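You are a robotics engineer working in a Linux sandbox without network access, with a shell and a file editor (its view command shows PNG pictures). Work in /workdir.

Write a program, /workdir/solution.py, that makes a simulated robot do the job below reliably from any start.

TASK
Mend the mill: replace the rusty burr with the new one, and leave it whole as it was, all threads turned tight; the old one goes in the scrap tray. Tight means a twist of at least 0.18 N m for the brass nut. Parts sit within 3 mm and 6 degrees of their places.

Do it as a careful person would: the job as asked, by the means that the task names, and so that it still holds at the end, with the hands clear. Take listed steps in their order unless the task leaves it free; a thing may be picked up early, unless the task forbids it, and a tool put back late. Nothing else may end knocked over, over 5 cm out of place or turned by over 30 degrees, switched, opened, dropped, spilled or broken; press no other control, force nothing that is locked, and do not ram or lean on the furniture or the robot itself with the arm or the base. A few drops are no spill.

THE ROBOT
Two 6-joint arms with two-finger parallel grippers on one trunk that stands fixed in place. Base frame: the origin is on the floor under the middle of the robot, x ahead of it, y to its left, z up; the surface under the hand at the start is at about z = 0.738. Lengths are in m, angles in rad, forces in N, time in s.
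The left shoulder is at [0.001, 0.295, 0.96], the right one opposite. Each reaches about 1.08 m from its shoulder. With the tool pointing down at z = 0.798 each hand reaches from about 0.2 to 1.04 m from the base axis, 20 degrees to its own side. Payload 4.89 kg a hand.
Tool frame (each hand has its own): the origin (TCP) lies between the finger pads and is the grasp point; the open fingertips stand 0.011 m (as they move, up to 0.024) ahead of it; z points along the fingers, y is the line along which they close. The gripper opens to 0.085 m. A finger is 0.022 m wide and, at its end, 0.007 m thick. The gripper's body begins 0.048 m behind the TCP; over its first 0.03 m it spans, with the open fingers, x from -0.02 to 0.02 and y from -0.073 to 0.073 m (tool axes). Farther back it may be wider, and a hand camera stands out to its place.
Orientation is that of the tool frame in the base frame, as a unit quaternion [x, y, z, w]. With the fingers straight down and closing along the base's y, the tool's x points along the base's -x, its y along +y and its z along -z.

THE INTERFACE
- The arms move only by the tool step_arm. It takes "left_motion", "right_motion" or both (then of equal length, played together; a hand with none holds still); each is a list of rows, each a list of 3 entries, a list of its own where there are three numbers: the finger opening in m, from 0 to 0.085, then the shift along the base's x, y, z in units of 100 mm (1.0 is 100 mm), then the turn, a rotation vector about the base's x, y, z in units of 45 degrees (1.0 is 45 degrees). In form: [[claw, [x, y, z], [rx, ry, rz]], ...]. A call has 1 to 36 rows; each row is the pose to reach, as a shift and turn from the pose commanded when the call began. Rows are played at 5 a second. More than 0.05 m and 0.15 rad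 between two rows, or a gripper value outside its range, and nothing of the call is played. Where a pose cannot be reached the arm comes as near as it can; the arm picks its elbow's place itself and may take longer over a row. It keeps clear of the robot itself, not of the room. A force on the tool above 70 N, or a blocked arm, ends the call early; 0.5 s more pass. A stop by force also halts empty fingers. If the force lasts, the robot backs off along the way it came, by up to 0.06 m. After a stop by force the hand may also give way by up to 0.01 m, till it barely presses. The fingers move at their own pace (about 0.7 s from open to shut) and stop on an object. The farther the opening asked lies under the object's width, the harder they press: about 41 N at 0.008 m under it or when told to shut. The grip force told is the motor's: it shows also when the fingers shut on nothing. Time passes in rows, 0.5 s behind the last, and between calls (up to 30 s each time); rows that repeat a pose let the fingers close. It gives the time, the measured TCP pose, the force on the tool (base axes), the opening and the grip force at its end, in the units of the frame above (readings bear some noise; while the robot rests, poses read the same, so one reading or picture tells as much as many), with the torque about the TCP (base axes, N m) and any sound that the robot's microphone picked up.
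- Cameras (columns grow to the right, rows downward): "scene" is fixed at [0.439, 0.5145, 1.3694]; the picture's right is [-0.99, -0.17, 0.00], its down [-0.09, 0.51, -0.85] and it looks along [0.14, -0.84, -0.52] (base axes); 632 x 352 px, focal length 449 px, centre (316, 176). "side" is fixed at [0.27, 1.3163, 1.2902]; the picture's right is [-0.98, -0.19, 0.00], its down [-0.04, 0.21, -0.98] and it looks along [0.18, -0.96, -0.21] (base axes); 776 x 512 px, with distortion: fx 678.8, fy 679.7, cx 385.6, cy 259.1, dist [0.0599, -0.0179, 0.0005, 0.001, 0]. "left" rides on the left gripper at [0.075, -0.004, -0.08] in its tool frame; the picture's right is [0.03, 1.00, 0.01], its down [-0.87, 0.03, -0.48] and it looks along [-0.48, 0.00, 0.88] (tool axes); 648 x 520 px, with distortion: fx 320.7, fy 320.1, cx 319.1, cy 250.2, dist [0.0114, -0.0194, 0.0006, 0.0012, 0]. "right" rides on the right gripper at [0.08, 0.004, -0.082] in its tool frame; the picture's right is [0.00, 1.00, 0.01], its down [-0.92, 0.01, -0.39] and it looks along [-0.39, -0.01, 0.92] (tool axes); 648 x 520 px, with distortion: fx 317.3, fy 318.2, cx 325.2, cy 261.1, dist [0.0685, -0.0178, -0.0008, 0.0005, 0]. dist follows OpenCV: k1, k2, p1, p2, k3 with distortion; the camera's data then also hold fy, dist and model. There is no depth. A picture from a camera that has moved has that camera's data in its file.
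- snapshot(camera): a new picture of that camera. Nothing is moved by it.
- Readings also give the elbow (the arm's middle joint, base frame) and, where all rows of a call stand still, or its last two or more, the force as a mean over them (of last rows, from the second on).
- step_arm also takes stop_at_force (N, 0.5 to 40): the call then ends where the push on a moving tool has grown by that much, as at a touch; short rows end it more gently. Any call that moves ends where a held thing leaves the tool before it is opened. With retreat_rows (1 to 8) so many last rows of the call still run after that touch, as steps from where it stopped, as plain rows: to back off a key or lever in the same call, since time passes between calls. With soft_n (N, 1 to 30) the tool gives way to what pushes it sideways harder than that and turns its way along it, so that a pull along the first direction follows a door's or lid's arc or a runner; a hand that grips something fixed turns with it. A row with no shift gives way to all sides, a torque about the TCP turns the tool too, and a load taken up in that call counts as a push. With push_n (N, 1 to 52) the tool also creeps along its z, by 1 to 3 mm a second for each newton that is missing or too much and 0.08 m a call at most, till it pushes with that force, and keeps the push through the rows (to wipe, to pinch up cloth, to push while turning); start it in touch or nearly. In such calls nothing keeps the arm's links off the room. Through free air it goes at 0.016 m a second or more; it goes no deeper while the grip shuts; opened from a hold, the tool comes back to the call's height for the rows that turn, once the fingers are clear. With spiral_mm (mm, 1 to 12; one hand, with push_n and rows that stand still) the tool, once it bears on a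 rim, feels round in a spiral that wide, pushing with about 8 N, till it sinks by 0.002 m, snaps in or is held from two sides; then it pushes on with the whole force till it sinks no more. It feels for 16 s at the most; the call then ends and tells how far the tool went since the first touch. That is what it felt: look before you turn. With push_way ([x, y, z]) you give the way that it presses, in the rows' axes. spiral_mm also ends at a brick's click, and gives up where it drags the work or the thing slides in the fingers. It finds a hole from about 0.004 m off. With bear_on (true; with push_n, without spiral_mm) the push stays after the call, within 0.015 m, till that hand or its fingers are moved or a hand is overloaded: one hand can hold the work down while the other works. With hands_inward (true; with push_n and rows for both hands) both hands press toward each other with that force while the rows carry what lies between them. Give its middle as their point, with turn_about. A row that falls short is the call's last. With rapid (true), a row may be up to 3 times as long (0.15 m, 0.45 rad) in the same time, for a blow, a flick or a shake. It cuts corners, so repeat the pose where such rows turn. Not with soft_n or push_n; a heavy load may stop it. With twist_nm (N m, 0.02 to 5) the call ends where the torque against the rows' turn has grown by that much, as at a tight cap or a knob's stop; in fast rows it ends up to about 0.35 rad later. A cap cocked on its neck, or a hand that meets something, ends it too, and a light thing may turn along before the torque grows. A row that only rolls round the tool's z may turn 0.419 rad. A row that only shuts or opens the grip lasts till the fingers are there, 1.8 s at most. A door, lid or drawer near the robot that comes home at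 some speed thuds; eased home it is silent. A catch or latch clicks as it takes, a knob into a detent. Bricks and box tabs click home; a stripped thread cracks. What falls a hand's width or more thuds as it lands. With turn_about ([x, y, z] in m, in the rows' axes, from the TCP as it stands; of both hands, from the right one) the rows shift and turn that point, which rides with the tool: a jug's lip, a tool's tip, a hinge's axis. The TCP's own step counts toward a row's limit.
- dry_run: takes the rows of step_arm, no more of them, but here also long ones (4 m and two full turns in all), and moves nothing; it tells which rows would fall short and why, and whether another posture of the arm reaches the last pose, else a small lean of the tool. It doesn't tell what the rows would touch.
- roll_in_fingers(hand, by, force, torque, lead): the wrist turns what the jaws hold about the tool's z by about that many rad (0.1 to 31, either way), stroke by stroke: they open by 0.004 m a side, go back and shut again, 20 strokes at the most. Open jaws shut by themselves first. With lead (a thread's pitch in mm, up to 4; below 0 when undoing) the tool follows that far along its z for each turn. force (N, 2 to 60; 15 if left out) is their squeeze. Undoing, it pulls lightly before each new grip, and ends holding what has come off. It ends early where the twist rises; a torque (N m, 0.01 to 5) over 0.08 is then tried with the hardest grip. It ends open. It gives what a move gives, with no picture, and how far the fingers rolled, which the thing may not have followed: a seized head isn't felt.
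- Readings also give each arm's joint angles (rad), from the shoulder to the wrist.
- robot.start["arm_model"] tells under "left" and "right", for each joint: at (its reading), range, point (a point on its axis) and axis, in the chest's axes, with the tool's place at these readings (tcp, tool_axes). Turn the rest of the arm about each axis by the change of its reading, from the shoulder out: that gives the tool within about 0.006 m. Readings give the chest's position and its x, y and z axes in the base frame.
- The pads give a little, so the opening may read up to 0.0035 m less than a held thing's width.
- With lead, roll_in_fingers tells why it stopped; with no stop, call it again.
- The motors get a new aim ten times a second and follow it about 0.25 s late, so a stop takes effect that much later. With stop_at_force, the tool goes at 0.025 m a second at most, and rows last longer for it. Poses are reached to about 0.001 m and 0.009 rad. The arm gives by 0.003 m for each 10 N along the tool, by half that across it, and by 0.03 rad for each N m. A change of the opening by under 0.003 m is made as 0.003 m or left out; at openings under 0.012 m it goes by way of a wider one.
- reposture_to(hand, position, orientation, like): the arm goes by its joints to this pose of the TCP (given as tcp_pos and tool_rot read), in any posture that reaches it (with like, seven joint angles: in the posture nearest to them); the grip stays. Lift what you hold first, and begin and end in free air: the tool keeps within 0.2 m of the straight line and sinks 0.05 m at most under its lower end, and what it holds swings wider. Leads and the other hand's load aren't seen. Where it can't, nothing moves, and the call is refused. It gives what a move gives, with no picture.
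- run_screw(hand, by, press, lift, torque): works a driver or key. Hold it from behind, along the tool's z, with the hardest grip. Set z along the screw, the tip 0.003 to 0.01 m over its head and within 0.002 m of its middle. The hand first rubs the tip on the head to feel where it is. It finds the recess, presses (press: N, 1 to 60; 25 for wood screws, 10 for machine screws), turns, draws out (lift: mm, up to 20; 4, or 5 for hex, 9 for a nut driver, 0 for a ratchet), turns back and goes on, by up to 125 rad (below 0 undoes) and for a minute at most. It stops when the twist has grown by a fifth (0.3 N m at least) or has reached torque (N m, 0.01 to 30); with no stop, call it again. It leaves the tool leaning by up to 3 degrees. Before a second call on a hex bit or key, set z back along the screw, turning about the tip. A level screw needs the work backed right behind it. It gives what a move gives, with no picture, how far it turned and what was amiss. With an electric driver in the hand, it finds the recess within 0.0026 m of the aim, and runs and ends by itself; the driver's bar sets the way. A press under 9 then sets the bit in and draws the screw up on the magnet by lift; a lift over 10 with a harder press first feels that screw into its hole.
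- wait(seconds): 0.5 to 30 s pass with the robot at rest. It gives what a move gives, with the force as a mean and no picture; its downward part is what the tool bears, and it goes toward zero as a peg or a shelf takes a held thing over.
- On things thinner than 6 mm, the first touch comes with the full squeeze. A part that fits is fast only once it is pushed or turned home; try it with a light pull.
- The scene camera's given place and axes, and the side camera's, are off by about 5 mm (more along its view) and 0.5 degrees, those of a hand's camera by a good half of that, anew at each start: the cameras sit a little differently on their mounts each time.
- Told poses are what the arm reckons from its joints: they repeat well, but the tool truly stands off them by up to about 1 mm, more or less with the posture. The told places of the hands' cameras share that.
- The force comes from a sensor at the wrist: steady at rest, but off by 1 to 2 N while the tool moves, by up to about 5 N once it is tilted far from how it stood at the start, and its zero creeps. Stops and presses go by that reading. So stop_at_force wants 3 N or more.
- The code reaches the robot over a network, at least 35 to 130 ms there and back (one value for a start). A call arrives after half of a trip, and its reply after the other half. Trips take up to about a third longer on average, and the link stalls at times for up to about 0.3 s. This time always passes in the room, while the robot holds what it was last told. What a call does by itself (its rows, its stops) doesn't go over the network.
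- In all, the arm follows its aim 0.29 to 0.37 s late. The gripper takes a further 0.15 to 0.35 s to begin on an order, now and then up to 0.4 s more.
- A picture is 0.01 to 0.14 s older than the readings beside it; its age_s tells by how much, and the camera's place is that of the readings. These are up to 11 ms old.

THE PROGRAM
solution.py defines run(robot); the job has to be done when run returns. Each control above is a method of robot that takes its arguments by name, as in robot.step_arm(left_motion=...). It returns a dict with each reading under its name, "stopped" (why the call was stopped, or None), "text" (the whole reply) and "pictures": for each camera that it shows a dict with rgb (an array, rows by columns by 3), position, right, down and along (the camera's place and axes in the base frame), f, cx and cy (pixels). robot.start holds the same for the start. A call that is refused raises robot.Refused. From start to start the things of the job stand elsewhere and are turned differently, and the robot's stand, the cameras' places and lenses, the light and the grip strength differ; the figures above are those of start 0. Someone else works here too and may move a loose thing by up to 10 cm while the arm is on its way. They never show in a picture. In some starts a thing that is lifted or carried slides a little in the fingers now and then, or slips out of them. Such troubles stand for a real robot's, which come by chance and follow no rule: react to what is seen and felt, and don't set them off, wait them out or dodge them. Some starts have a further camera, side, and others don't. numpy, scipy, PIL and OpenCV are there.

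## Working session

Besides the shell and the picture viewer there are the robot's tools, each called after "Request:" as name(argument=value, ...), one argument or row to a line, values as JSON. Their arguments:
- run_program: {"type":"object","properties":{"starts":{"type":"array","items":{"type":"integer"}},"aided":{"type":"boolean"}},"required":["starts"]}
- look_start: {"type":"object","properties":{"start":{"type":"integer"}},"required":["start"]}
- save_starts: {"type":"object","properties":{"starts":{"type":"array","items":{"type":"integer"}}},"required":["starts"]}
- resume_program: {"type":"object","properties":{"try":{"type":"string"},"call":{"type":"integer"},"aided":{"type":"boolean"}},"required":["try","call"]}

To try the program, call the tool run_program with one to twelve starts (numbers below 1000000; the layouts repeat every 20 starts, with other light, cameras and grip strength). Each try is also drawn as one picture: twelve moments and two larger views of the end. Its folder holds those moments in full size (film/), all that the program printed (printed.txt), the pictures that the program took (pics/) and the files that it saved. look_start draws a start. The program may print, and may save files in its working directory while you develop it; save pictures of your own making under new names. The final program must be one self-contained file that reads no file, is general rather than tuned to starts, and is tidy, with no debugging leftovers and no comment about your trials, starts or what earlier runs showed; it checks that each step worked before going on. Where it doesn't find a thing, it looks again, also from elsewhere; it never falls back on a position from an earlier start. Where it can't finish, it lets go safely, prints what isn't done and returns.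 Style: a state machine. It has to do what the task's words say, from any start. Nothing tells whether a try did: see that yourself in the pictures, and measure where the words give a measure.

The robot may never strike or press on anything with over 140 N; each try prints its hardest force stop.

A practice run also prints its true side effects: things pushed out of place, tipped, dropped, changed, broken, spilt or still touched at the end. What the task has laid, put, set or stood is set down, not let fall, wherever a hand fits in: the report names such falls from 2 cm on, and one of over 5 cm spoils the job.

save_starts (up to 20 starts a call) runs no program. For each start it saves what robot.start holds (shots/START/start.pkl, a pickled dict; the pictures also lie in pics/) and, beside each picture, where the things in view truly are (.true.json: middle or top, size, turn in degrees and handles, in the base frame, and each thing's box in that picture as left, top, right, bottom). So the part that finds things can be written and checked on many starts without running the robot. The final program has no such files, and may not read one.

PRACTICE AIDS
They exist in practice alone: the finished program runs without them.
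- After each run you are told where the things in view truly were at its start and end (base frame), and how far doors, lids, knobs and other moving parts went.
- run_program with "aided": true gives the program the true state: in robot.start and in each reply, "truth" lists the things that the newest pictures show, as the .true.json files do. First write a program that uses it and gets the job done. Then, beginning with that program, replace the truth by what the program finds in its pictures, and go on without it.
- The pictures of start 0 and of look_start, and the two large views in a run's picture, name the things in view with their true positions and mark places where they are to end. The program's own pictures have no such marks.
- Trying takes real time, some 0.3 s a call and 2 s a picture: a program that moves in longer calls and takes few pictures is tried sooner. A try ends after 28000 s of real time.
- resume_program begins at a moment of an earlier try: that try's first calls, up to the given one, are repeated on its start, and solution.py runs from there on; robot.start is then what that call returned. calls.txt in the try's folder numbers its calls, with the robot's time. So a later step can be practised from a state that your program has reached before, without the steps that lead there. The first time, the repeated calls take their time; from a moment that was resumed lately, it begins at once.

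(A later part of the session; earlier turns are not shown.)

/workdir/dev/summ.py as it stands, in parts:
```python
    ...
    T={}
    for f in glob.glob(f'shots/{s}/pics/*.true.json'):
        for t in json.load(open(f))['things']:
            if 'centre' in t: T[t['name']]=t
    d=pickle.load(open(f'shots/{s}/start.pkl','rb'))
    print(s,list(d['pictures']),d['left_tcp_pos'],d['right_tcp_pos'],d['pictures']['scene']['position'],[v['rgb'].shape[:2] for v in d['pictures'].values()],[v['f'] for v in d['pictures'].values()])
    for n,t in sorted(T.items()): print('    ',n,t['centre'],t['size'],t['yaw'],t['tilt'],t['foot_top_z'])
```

View /workdir/v/a.png

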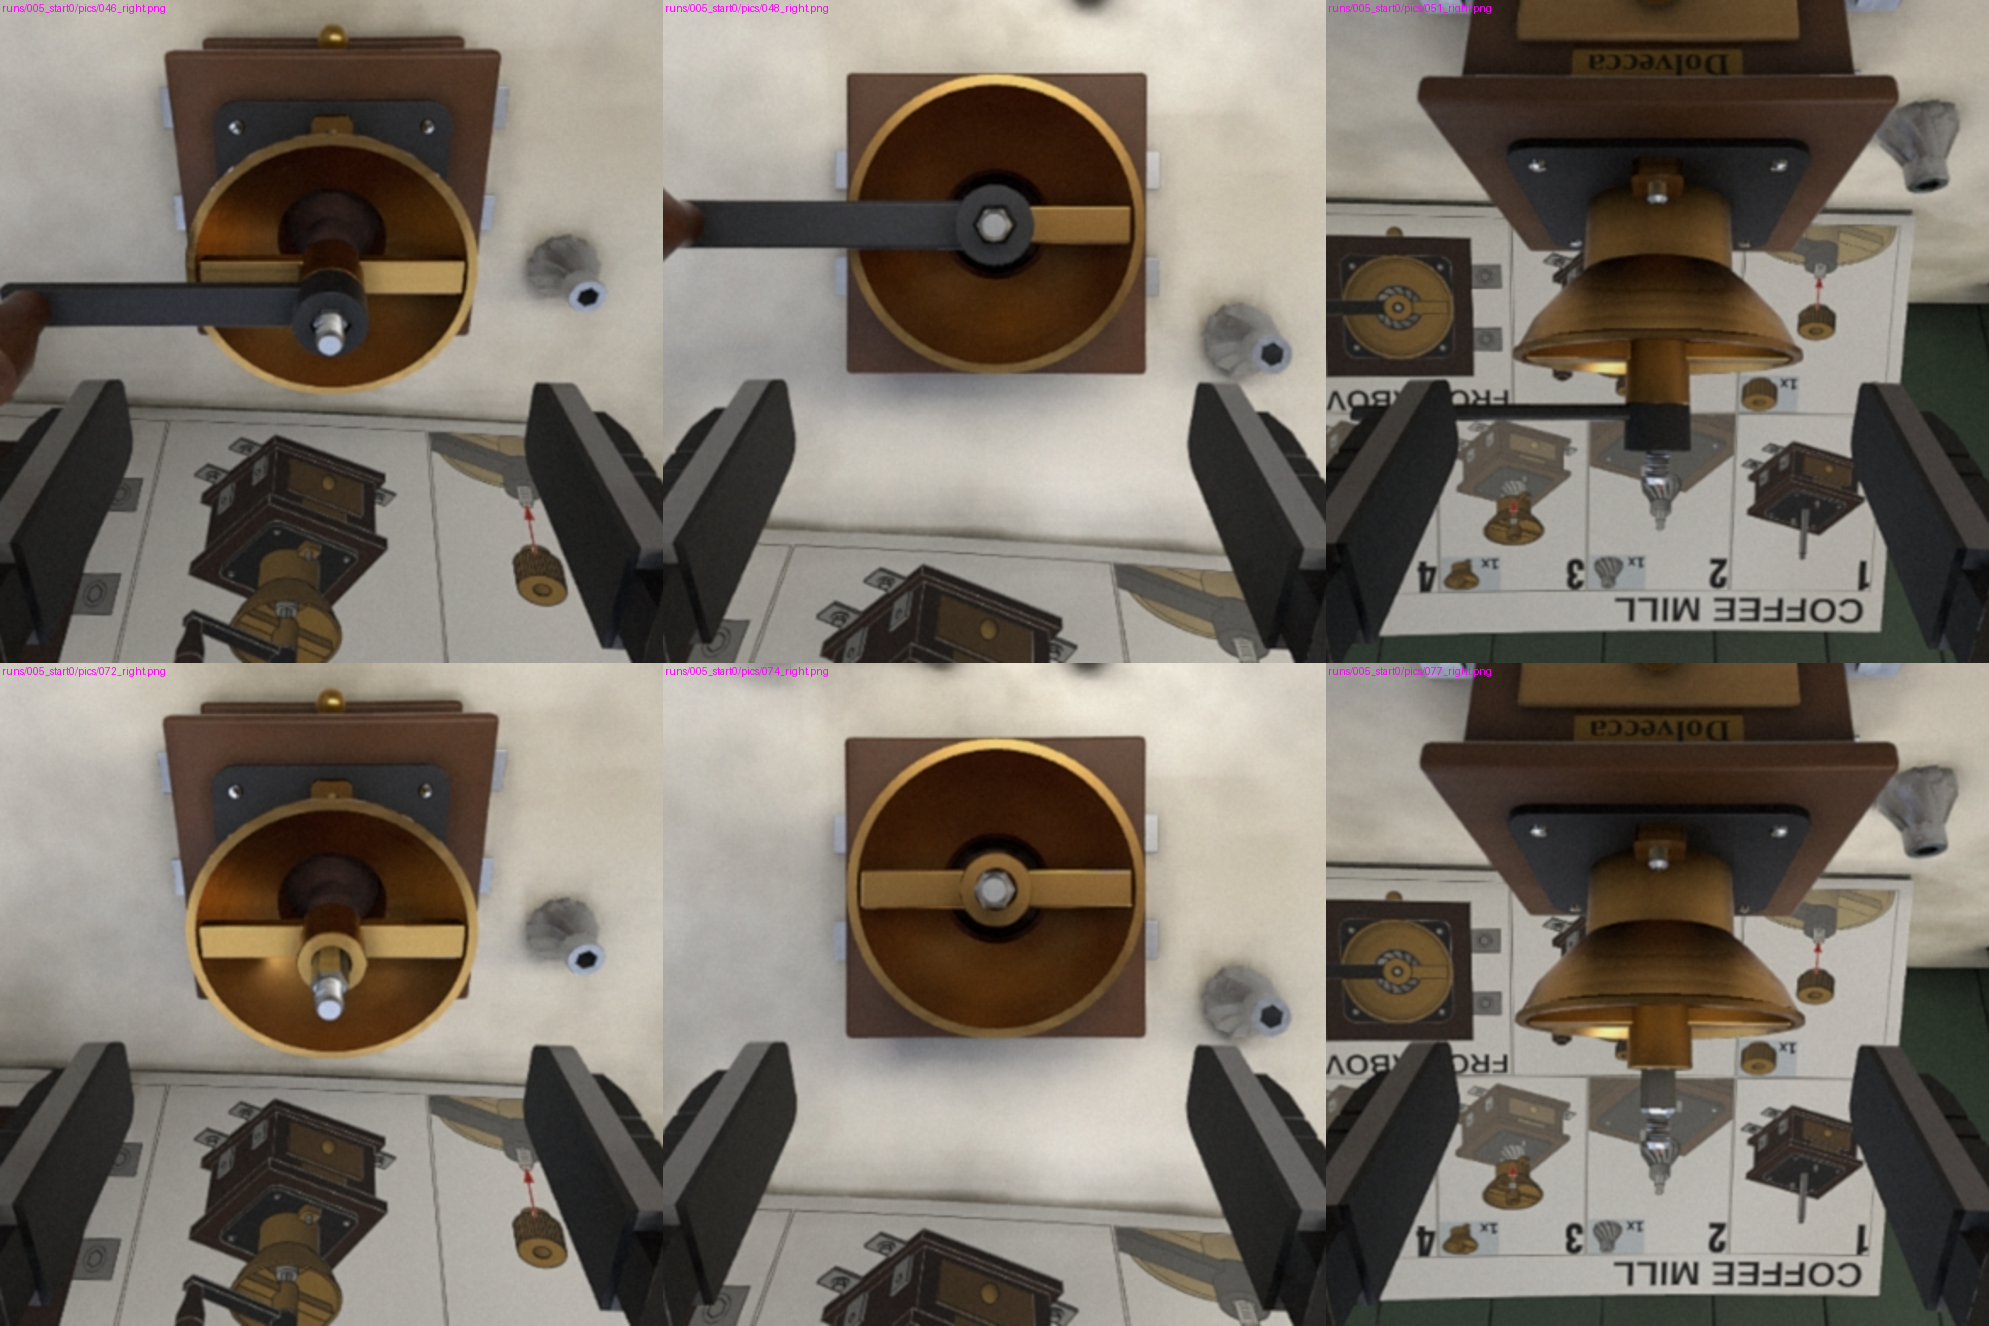

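View /workdir/v/b.png

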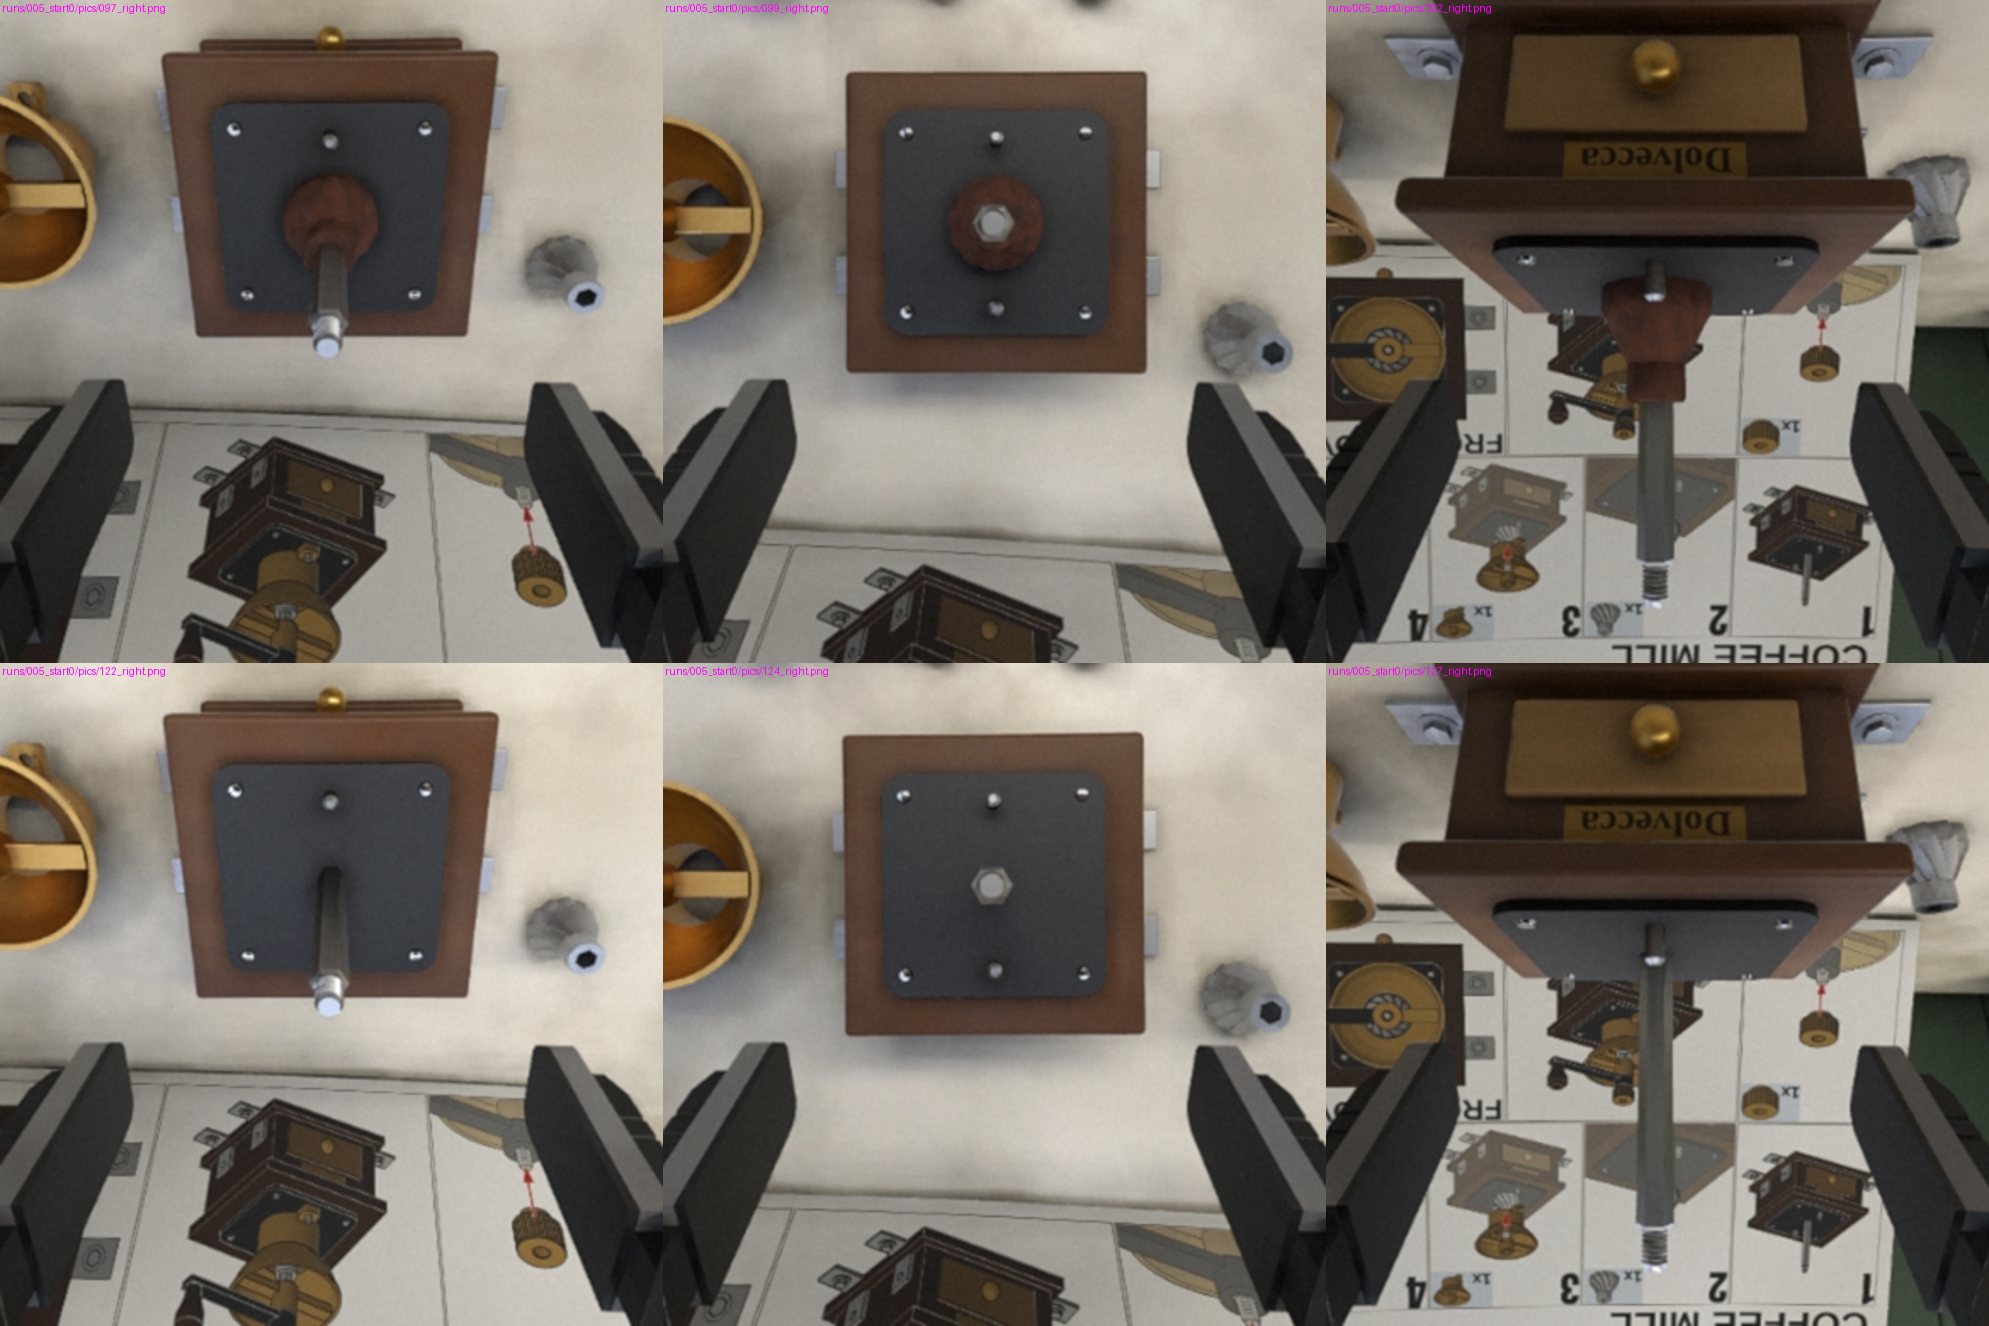

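Request:
save_starts(
  starts=[20,21,22,23,24,25,26,27,28,29,30,31,32,33,34,35,36,37,38,39],
)

```text
shots/20: start.pkl, pics/000_scene.true.json, pics/000_right.true.json, pics/000_left.true.json, pics/000_side.true.json
shots/21: start.pkl, pics/000_scene.true.json, pics/000_right.true.json, pics/000_left.true.json, pics/000_side.true.json
shots/22: start.pkl, pics/000_scene.true.json, pics/000_right.true.json, pics/000_left.true.json, pics/000_side.true.json
shots/23: start.pkl, pics/000_scene.true.json, pics/000_right.true.json, pics/000_left.true.json, pics/000_side.true.json
shots/24: start.pkl, pics/000_scene.true.json, pics/000_right.true.json, pics/000_left.true.json, pics/000_side.true.json
shots/25: start.pkl, pics/000_scene.true.json, pics/000_right.true.json, pics/000_left.true.json, pics/000_side.true.json
shots/26: start.pkl, pics/000_scene.true.json, pics/000_right.true.json, pics/000_left.true.json, pics/000_side.true.json
shots/27: start.pkl, pics/000_scene.true.json, pics/000_right.true.json, pics/000_left.true.json, pics/000_side.true.json
shots/28: start.pkl, pics/000_scene.true.json, pics/000_right.true.json, pics/000_left.true.json, pics/000_side.true.json
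shots/29: start.pkl, pics/000_scene.true.json, pics/000_right.true.json, pics/000_left.true.json, pics/000_side.true.json
shots/30: start.pkl, pics/000_scene.true.json, pics/000_right.true.json, pics/000_left.true.json, pics/000_side.true.json
shots/31: start.pkl, pics/000_scene.true.json, pics/000_right.true.json, pics/000_left.true.json, pics/000_side.true.json
shots/32: start.pkl, pics/000_scene.true.json, pics/000_right.true.json, pics/000_left.true.json, pics/000_side.true.json
shots/33: start.pkl, pics/000_scene.true.json, pics/000_right.true.json, pics/000_left.true.json, pics/000_side.true.json
shots/34: start.pkl, pics/000_scene.true.json, pics/000_right.true.json, pics/000_left.true.json, pics/000_side.true.json
shots/35: start.pkl, pics/000_scene.true.json, pics/000_right.true.json, pics/000_left.true.json, pics/000_side.true.json
shots/36: start.pkl, pics/000_scene.true.json, pics/000_right.true.json, pics/000_left.true.json, pics/000_side.true.json
shots/37: start.pkl, pics/000_scene.true.json, pics/000_right.true.json, pics/000_left.true.json, pics/000_side.true.json
shots/38: start.pkl, pics/000_scene.true.json, pics/000_right.true.json, pics/000_left.true.json, pics/000_side.true.json
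shots/39: start.pkl, pics/000_scene.true.json, pics/000_right.true.json, pics/000_left.true.json, pics/000_side.true.json
```

```bash
cd /workdir && cat > dev/util.py <<'E'
import json,glob,pickle,numpy as np,cv2
from PIL import Image
def load(png):
    d=json.load(open(png[:-4]+'.json')); d['rgb']=np.array(Image.open(png).convert('RGB')); return d
def start(s): return pickle.load(open(f'shots/{s}/start.pkl','rb'))
def true(s):
    T={}
    for f in glob.glob(f'shots/{s}/pics/*.true.json'):
        for t in json.load(open(f))['things']:
            if 'centre' in t: T[t['name']]=t
    return T
def proj(d,P):
    R=np.array([d['right'],d['down'],d['along']]); q=(np.asarray(P)-np.array(d['position']))@R.T
    z=np.maximum(q[...,2],1e-3); x=q[...,0]/z;y=q[...,1]/z
    k1,k2,p1,p2,k3=d.get('dist',[0]*5); r=x*x+y*y; g=1+k1*r+k2*r*r+k3*r**3
    u=(x*g+2*p1*x*y+p2*(r+2*x*x))*d['f']+d['cx']; v=(y*g+p1*(r+2*y*y)+2*p2*x*y)*d.get('fy',d['f'])+d['cy']
    u=np.where(r>3,-1e4,u)
    return np.stack([u,v],-1)
def samp(d,P):
    uv=proj(d,P).astype(np.float32); return cv2.remap(d['rgb'],uv[...,0],uv[...,1],cv2.INTER_CUBIC)
def tile(ims,cols,out):
    H=max(i.shape[0] for i in ims);W=max(i.shape[1] for i in ims)
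    M=np.zeros((H*((len(ims)+cols-1)//cols),W*cols,3),np.uint8)
    for i,im in enumerate(ims):
        if im.ndim==2: im=np.dstack([im]*3)
        M[i//cols*H:i//cols*H+im.shape[0],i%cols*W:i%cols*W+im.shape[1]]=im
    Image.fromarray(M).save(out)
def label(im,t):
    im=np.ascontiguousarray(im); cv2.putText(im,str(t),(3,14),0,0.45,(255,0,255),1); return im
E
cat > dev/lay.py <<'E'
from util import *
ims=[]
for s in range(20):
    T=true(s);d=start(s);c=np.array(T['hopper']['centre']);yaw=np.radians(T['hopper']['yaw']+90);z=T['new burr']['foot_top_z'][0]
    a,b=np.meshgrid(np.arange(0.4,-0.4,-0.0025),np.arange(0.45,-0.55,-0.0025),indexing='ij')
    P=np.stack([c[0]+a*np.cos(yaw)-b*np.sin(yaw),c[1]+a*np.sin(yaw)+b*np.cos(yaw),a*0+z],-1)
    o=[samp(d['pictures'][k],P) for k in('left','right')]
    im=np.where((o[0].astype(int).sum(-1)>o[1].astype(int).sum(-1))[...,None],o[0],o[1])
    im[::40,::4]=(255,0,0); im[::4,20::40]=(255,0,0)
    ims.append(label(im,s))
    U=true(s+20)
    print(s,[ (n,T[n]['centre'],U[n]['centre'],T[n]['size'][0],U[n]['size'][0],T[n]['yaw'],U[n]['yaw']) for n in ('iron crank','new burr') if n in U]) if s<6 else 0
tile(ims,5,'v/a.png')
ims=[label(cv2.resize(start(s)['pictures']['right']['rgb'],None,fx=.38,fy=.38,interpolation=cv2.INTER_AREA),s) for s in range(40)]
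tile(ims,8,'v/b.png')
from scipy.spatial.transform import Rotation as Rot
for s in range(0,40,3):
    d=start(s);p=d['pictures']['right'];R=Rot.from_quat(d['right_tool_rot']).inv()
    print(s,R.apply(p['position']-d['right_tcp_pos']).round(3),R.apply(p['along']).round(2),p['f'],p['dist'],list(d['pictures']))
E
PYTHONPATH=dev python3 dev/lay.py
```

```text
Traceback (most recent call last):
  File "/workdir/dev/lay.py", line 1, in <module>
    from util import *
  File "/workdir/dev/util.py", line 1, in <module>
    import json,glob,pickle,numpy as np,cv2
ModuleNotFoundError: No module named 'cv2'
```

View /workdir/v/a.png

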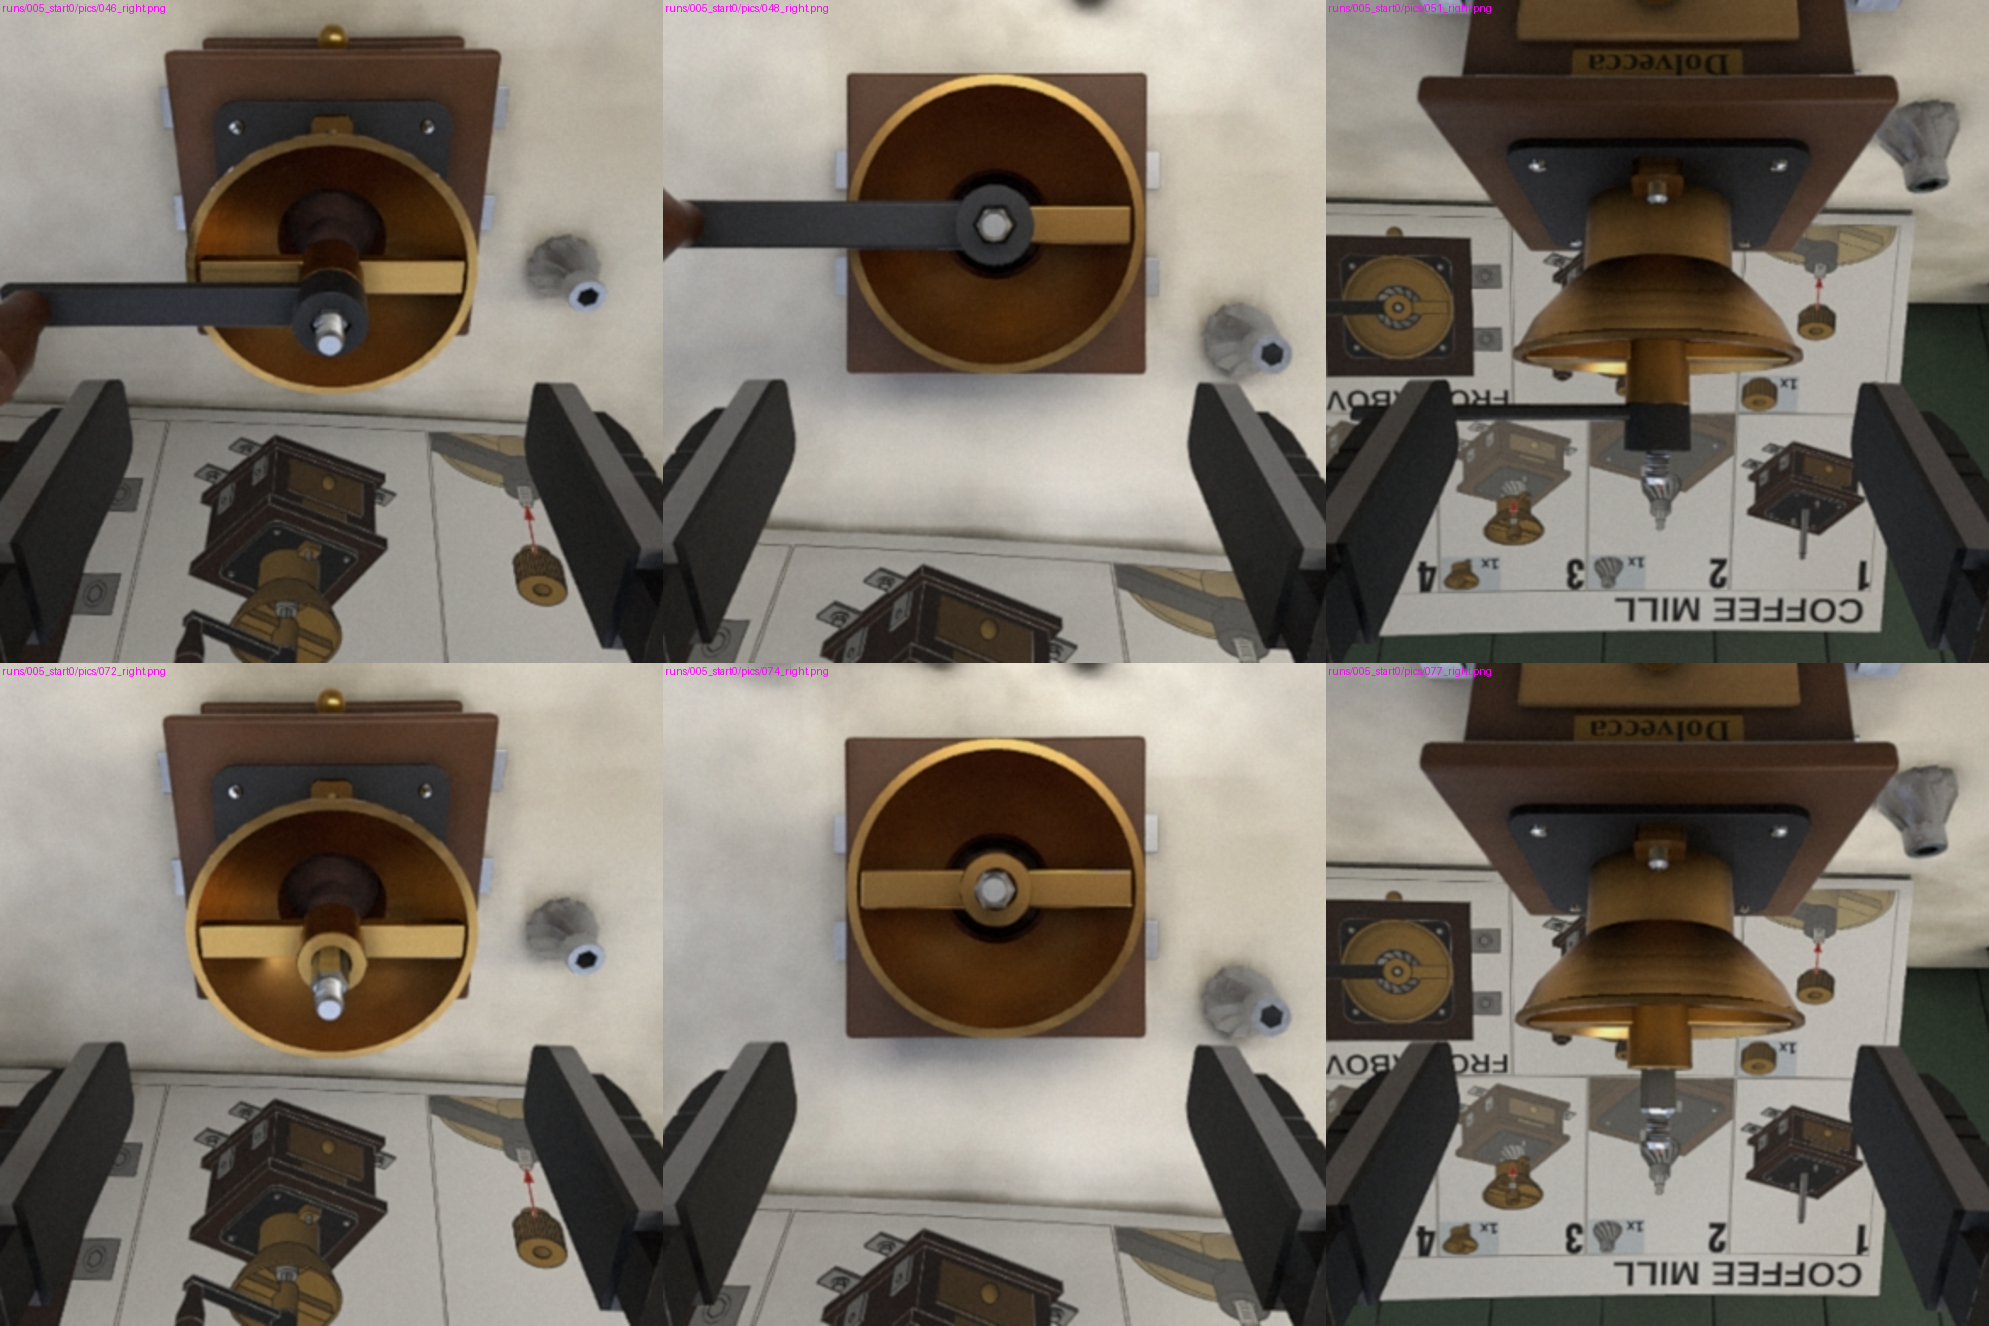

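View /workdir/v/b.png

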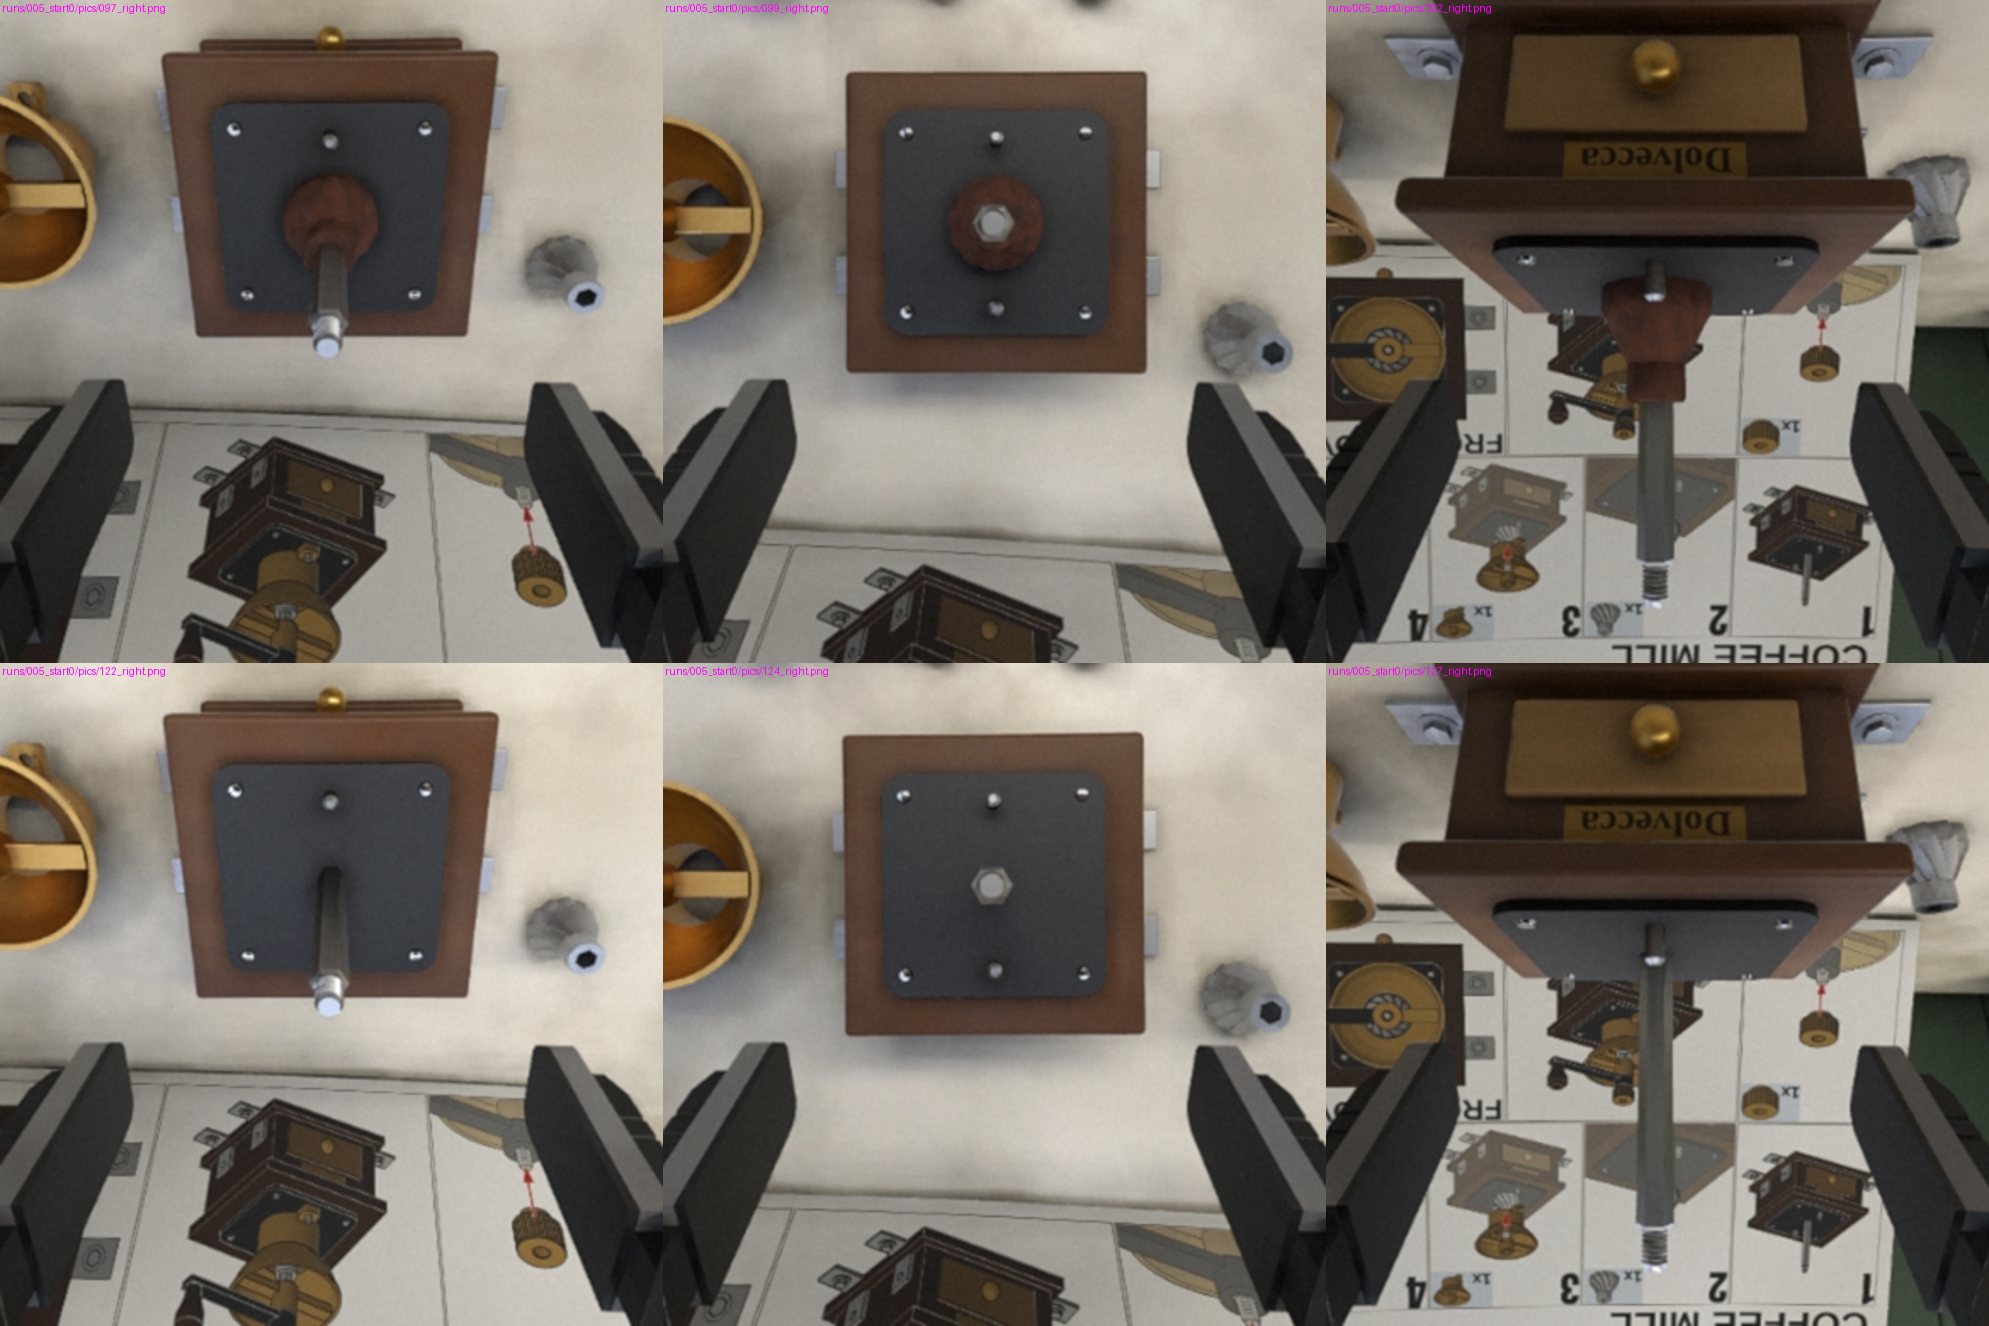

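```bash
cd /workdir && rm v/a.png v/b.png; python3 dev/lay.py
```

```text
0 [('iron crank', [0.577, -0.157, 0.896], [0.577, -0.157, 0.896], 0.107, 0.107, -105.0, -105.0), ('new burr', [0.679, -0.006, 0.756], [0.679, -0.006, 0.756], 0.038, 0.038, 97.0, 97.0)]
1 [('iron crank', [0.647, -0.04, 0.911], [0.647, -0.04, 0.911], 0.111, 0.111, -88.0, -88.0), ('new burr', [0.702, 0.249, 0.765], [0.702, 0.249, 0.765], 0.039, 0.039, -160.0, -160.0)]
2 [('iron crank', [0.511, -0.169, 0.902], [0.511, -0.17, 0.902], 0.11, 0.11, -96.0, -96.0), ('new burr', [0.523, 0.098, 0.759], [0.523, 0.098, 0.759], 0.039, 0.039, 69.0, 69.0)]
3 [('iron crank', [0.542, -0.09, 0.903], [0.542, -0.09, 0.903], 0.107, 0.107, -91.0, -91.0), ('new burr', [0.473, 0.137, 0.763], [0.473, 0.137, 0.763], 0.038, 0.038, 53.0, 53.0)]
4 [('iron crank', [0.573, 0.099, 0.913], [0.573, 0.099, 0.913], 0.112, 0.112, -76.0, -76.0), ('new burr', [0.405, 0.17, 0.767], [0.405, 0.17, 0.767], 0.04, 0.04, -87.0, -87.0)]
5 [('iron crank', [0.665, 0.094, 0.894], [0.665, 0.094, 0.894], 0.107, 0.107, -79.0, -79.0), ('new burr', [0.447, 0.151, 0.753], [0.447, 0.151, 0.753], 0.038, 0.038, 135.0, 135.0)]
0 [ 0.08   0.004 -0.082] [-0.39 -0.01  0.92] 317.3 [ 0.0685 -0.0178 -0.0008  0.0005  0.    ] ['scene', 'right', 'left', 'side']
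3 [ 0.083  0.001 -0.083] [-0.45 -0.04  0.89] 260.9 [ 0.0814 -0.0139  0.0003 -0.0013  0.    ] ['scene', 'right', 'left', 'side']
6 [ 0.082 -0.006 -0.087] [-0.44  0.05  0.9 ] 314.8 [ 0.0439 -0.0008 -0.0008  0.0014  0.    ] ['scene', 'right', 'left', 'side']
9 [ 0.081 -0.001 -0.082] [-0.4   0.07  0.92] 356.7 [ 0.0376 -0.0284 -0.0008  0.0003  0.    ] ['scene', 'right', 'left', 'side']
12 [ 0.08  -0.002 -0.086] [-0.44 -0.05  0.9 ] 280.2 [ 0.0211  0.0013 -0.0008 -0.0002  0.    ] ['scene', 'right', 'left', 'side']
15 [ 0.081  0.    -0.082] [-0.35 -0.05  0.94] 281.2 [ 0.0514 -0.0201 -0.0001  0.0008  0.    ] ['scene', 'right', 'left', 'side']
18 [ 0.082  0.001 -0.081] [-0.37  0.05  0.93] 294.6 [ 0.0299 -0.0117 -0.     -0.0001  0.    ] ['scene', 'right', 'left', 'side']
21 [ 0.082  0.001 -0.085] [-0.48  0.04  0.88] 298.7 [ 0.0244  0.0114 -0.0002  0.0006  0.    ] ['scene', 'right', 'left', 'side']
24 [ 0.081  0.004 -0.084] [-0.46 -0.04  0.88] 267.6 [ 0.0655 -0.0036  0.0006  0.001   0.    ] ['scene', 'right', 'left', 'side']
27 [ 0.082 -0.001 -0.081] [-0.5  -0.05  0.87] 335.9 [ 0.0362 -0.0057  0.0014  0.0007  0.    ] ['scene', 'right', 'left', 'side']
30 [ 0.077  0.005 -0.082] [-0.42  0.01  0.91] 321.1 [ 0.0866 -0.0207 -0.0005  0.0008  0.    ] ['scene', 'right', 'left', 'side']
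33 [ 0.077  0.    -0.086] [-0.39 -0.05  0.92] 344.1 [ 0.0433 -0.0251  0.0003  0.0027  0.    ] ['scene', 'right', 'left', 'side']
36 [ 0.081  0.005 -0.086] [-0.43  0.01  0.9 ] 329.7 [ 0.065  -0.0035 -0.0005  0.0006  0.    ] ['scene', 'right', 'left', 'side']
39 [ 0.084 -0.002 -0.085] [-0.37 -0.04  0.93] 341.2 [ 0.0547 -0.0078 -0.0002 -0.001   0.    ] ['scene', 'right', 'left', 'side']
```

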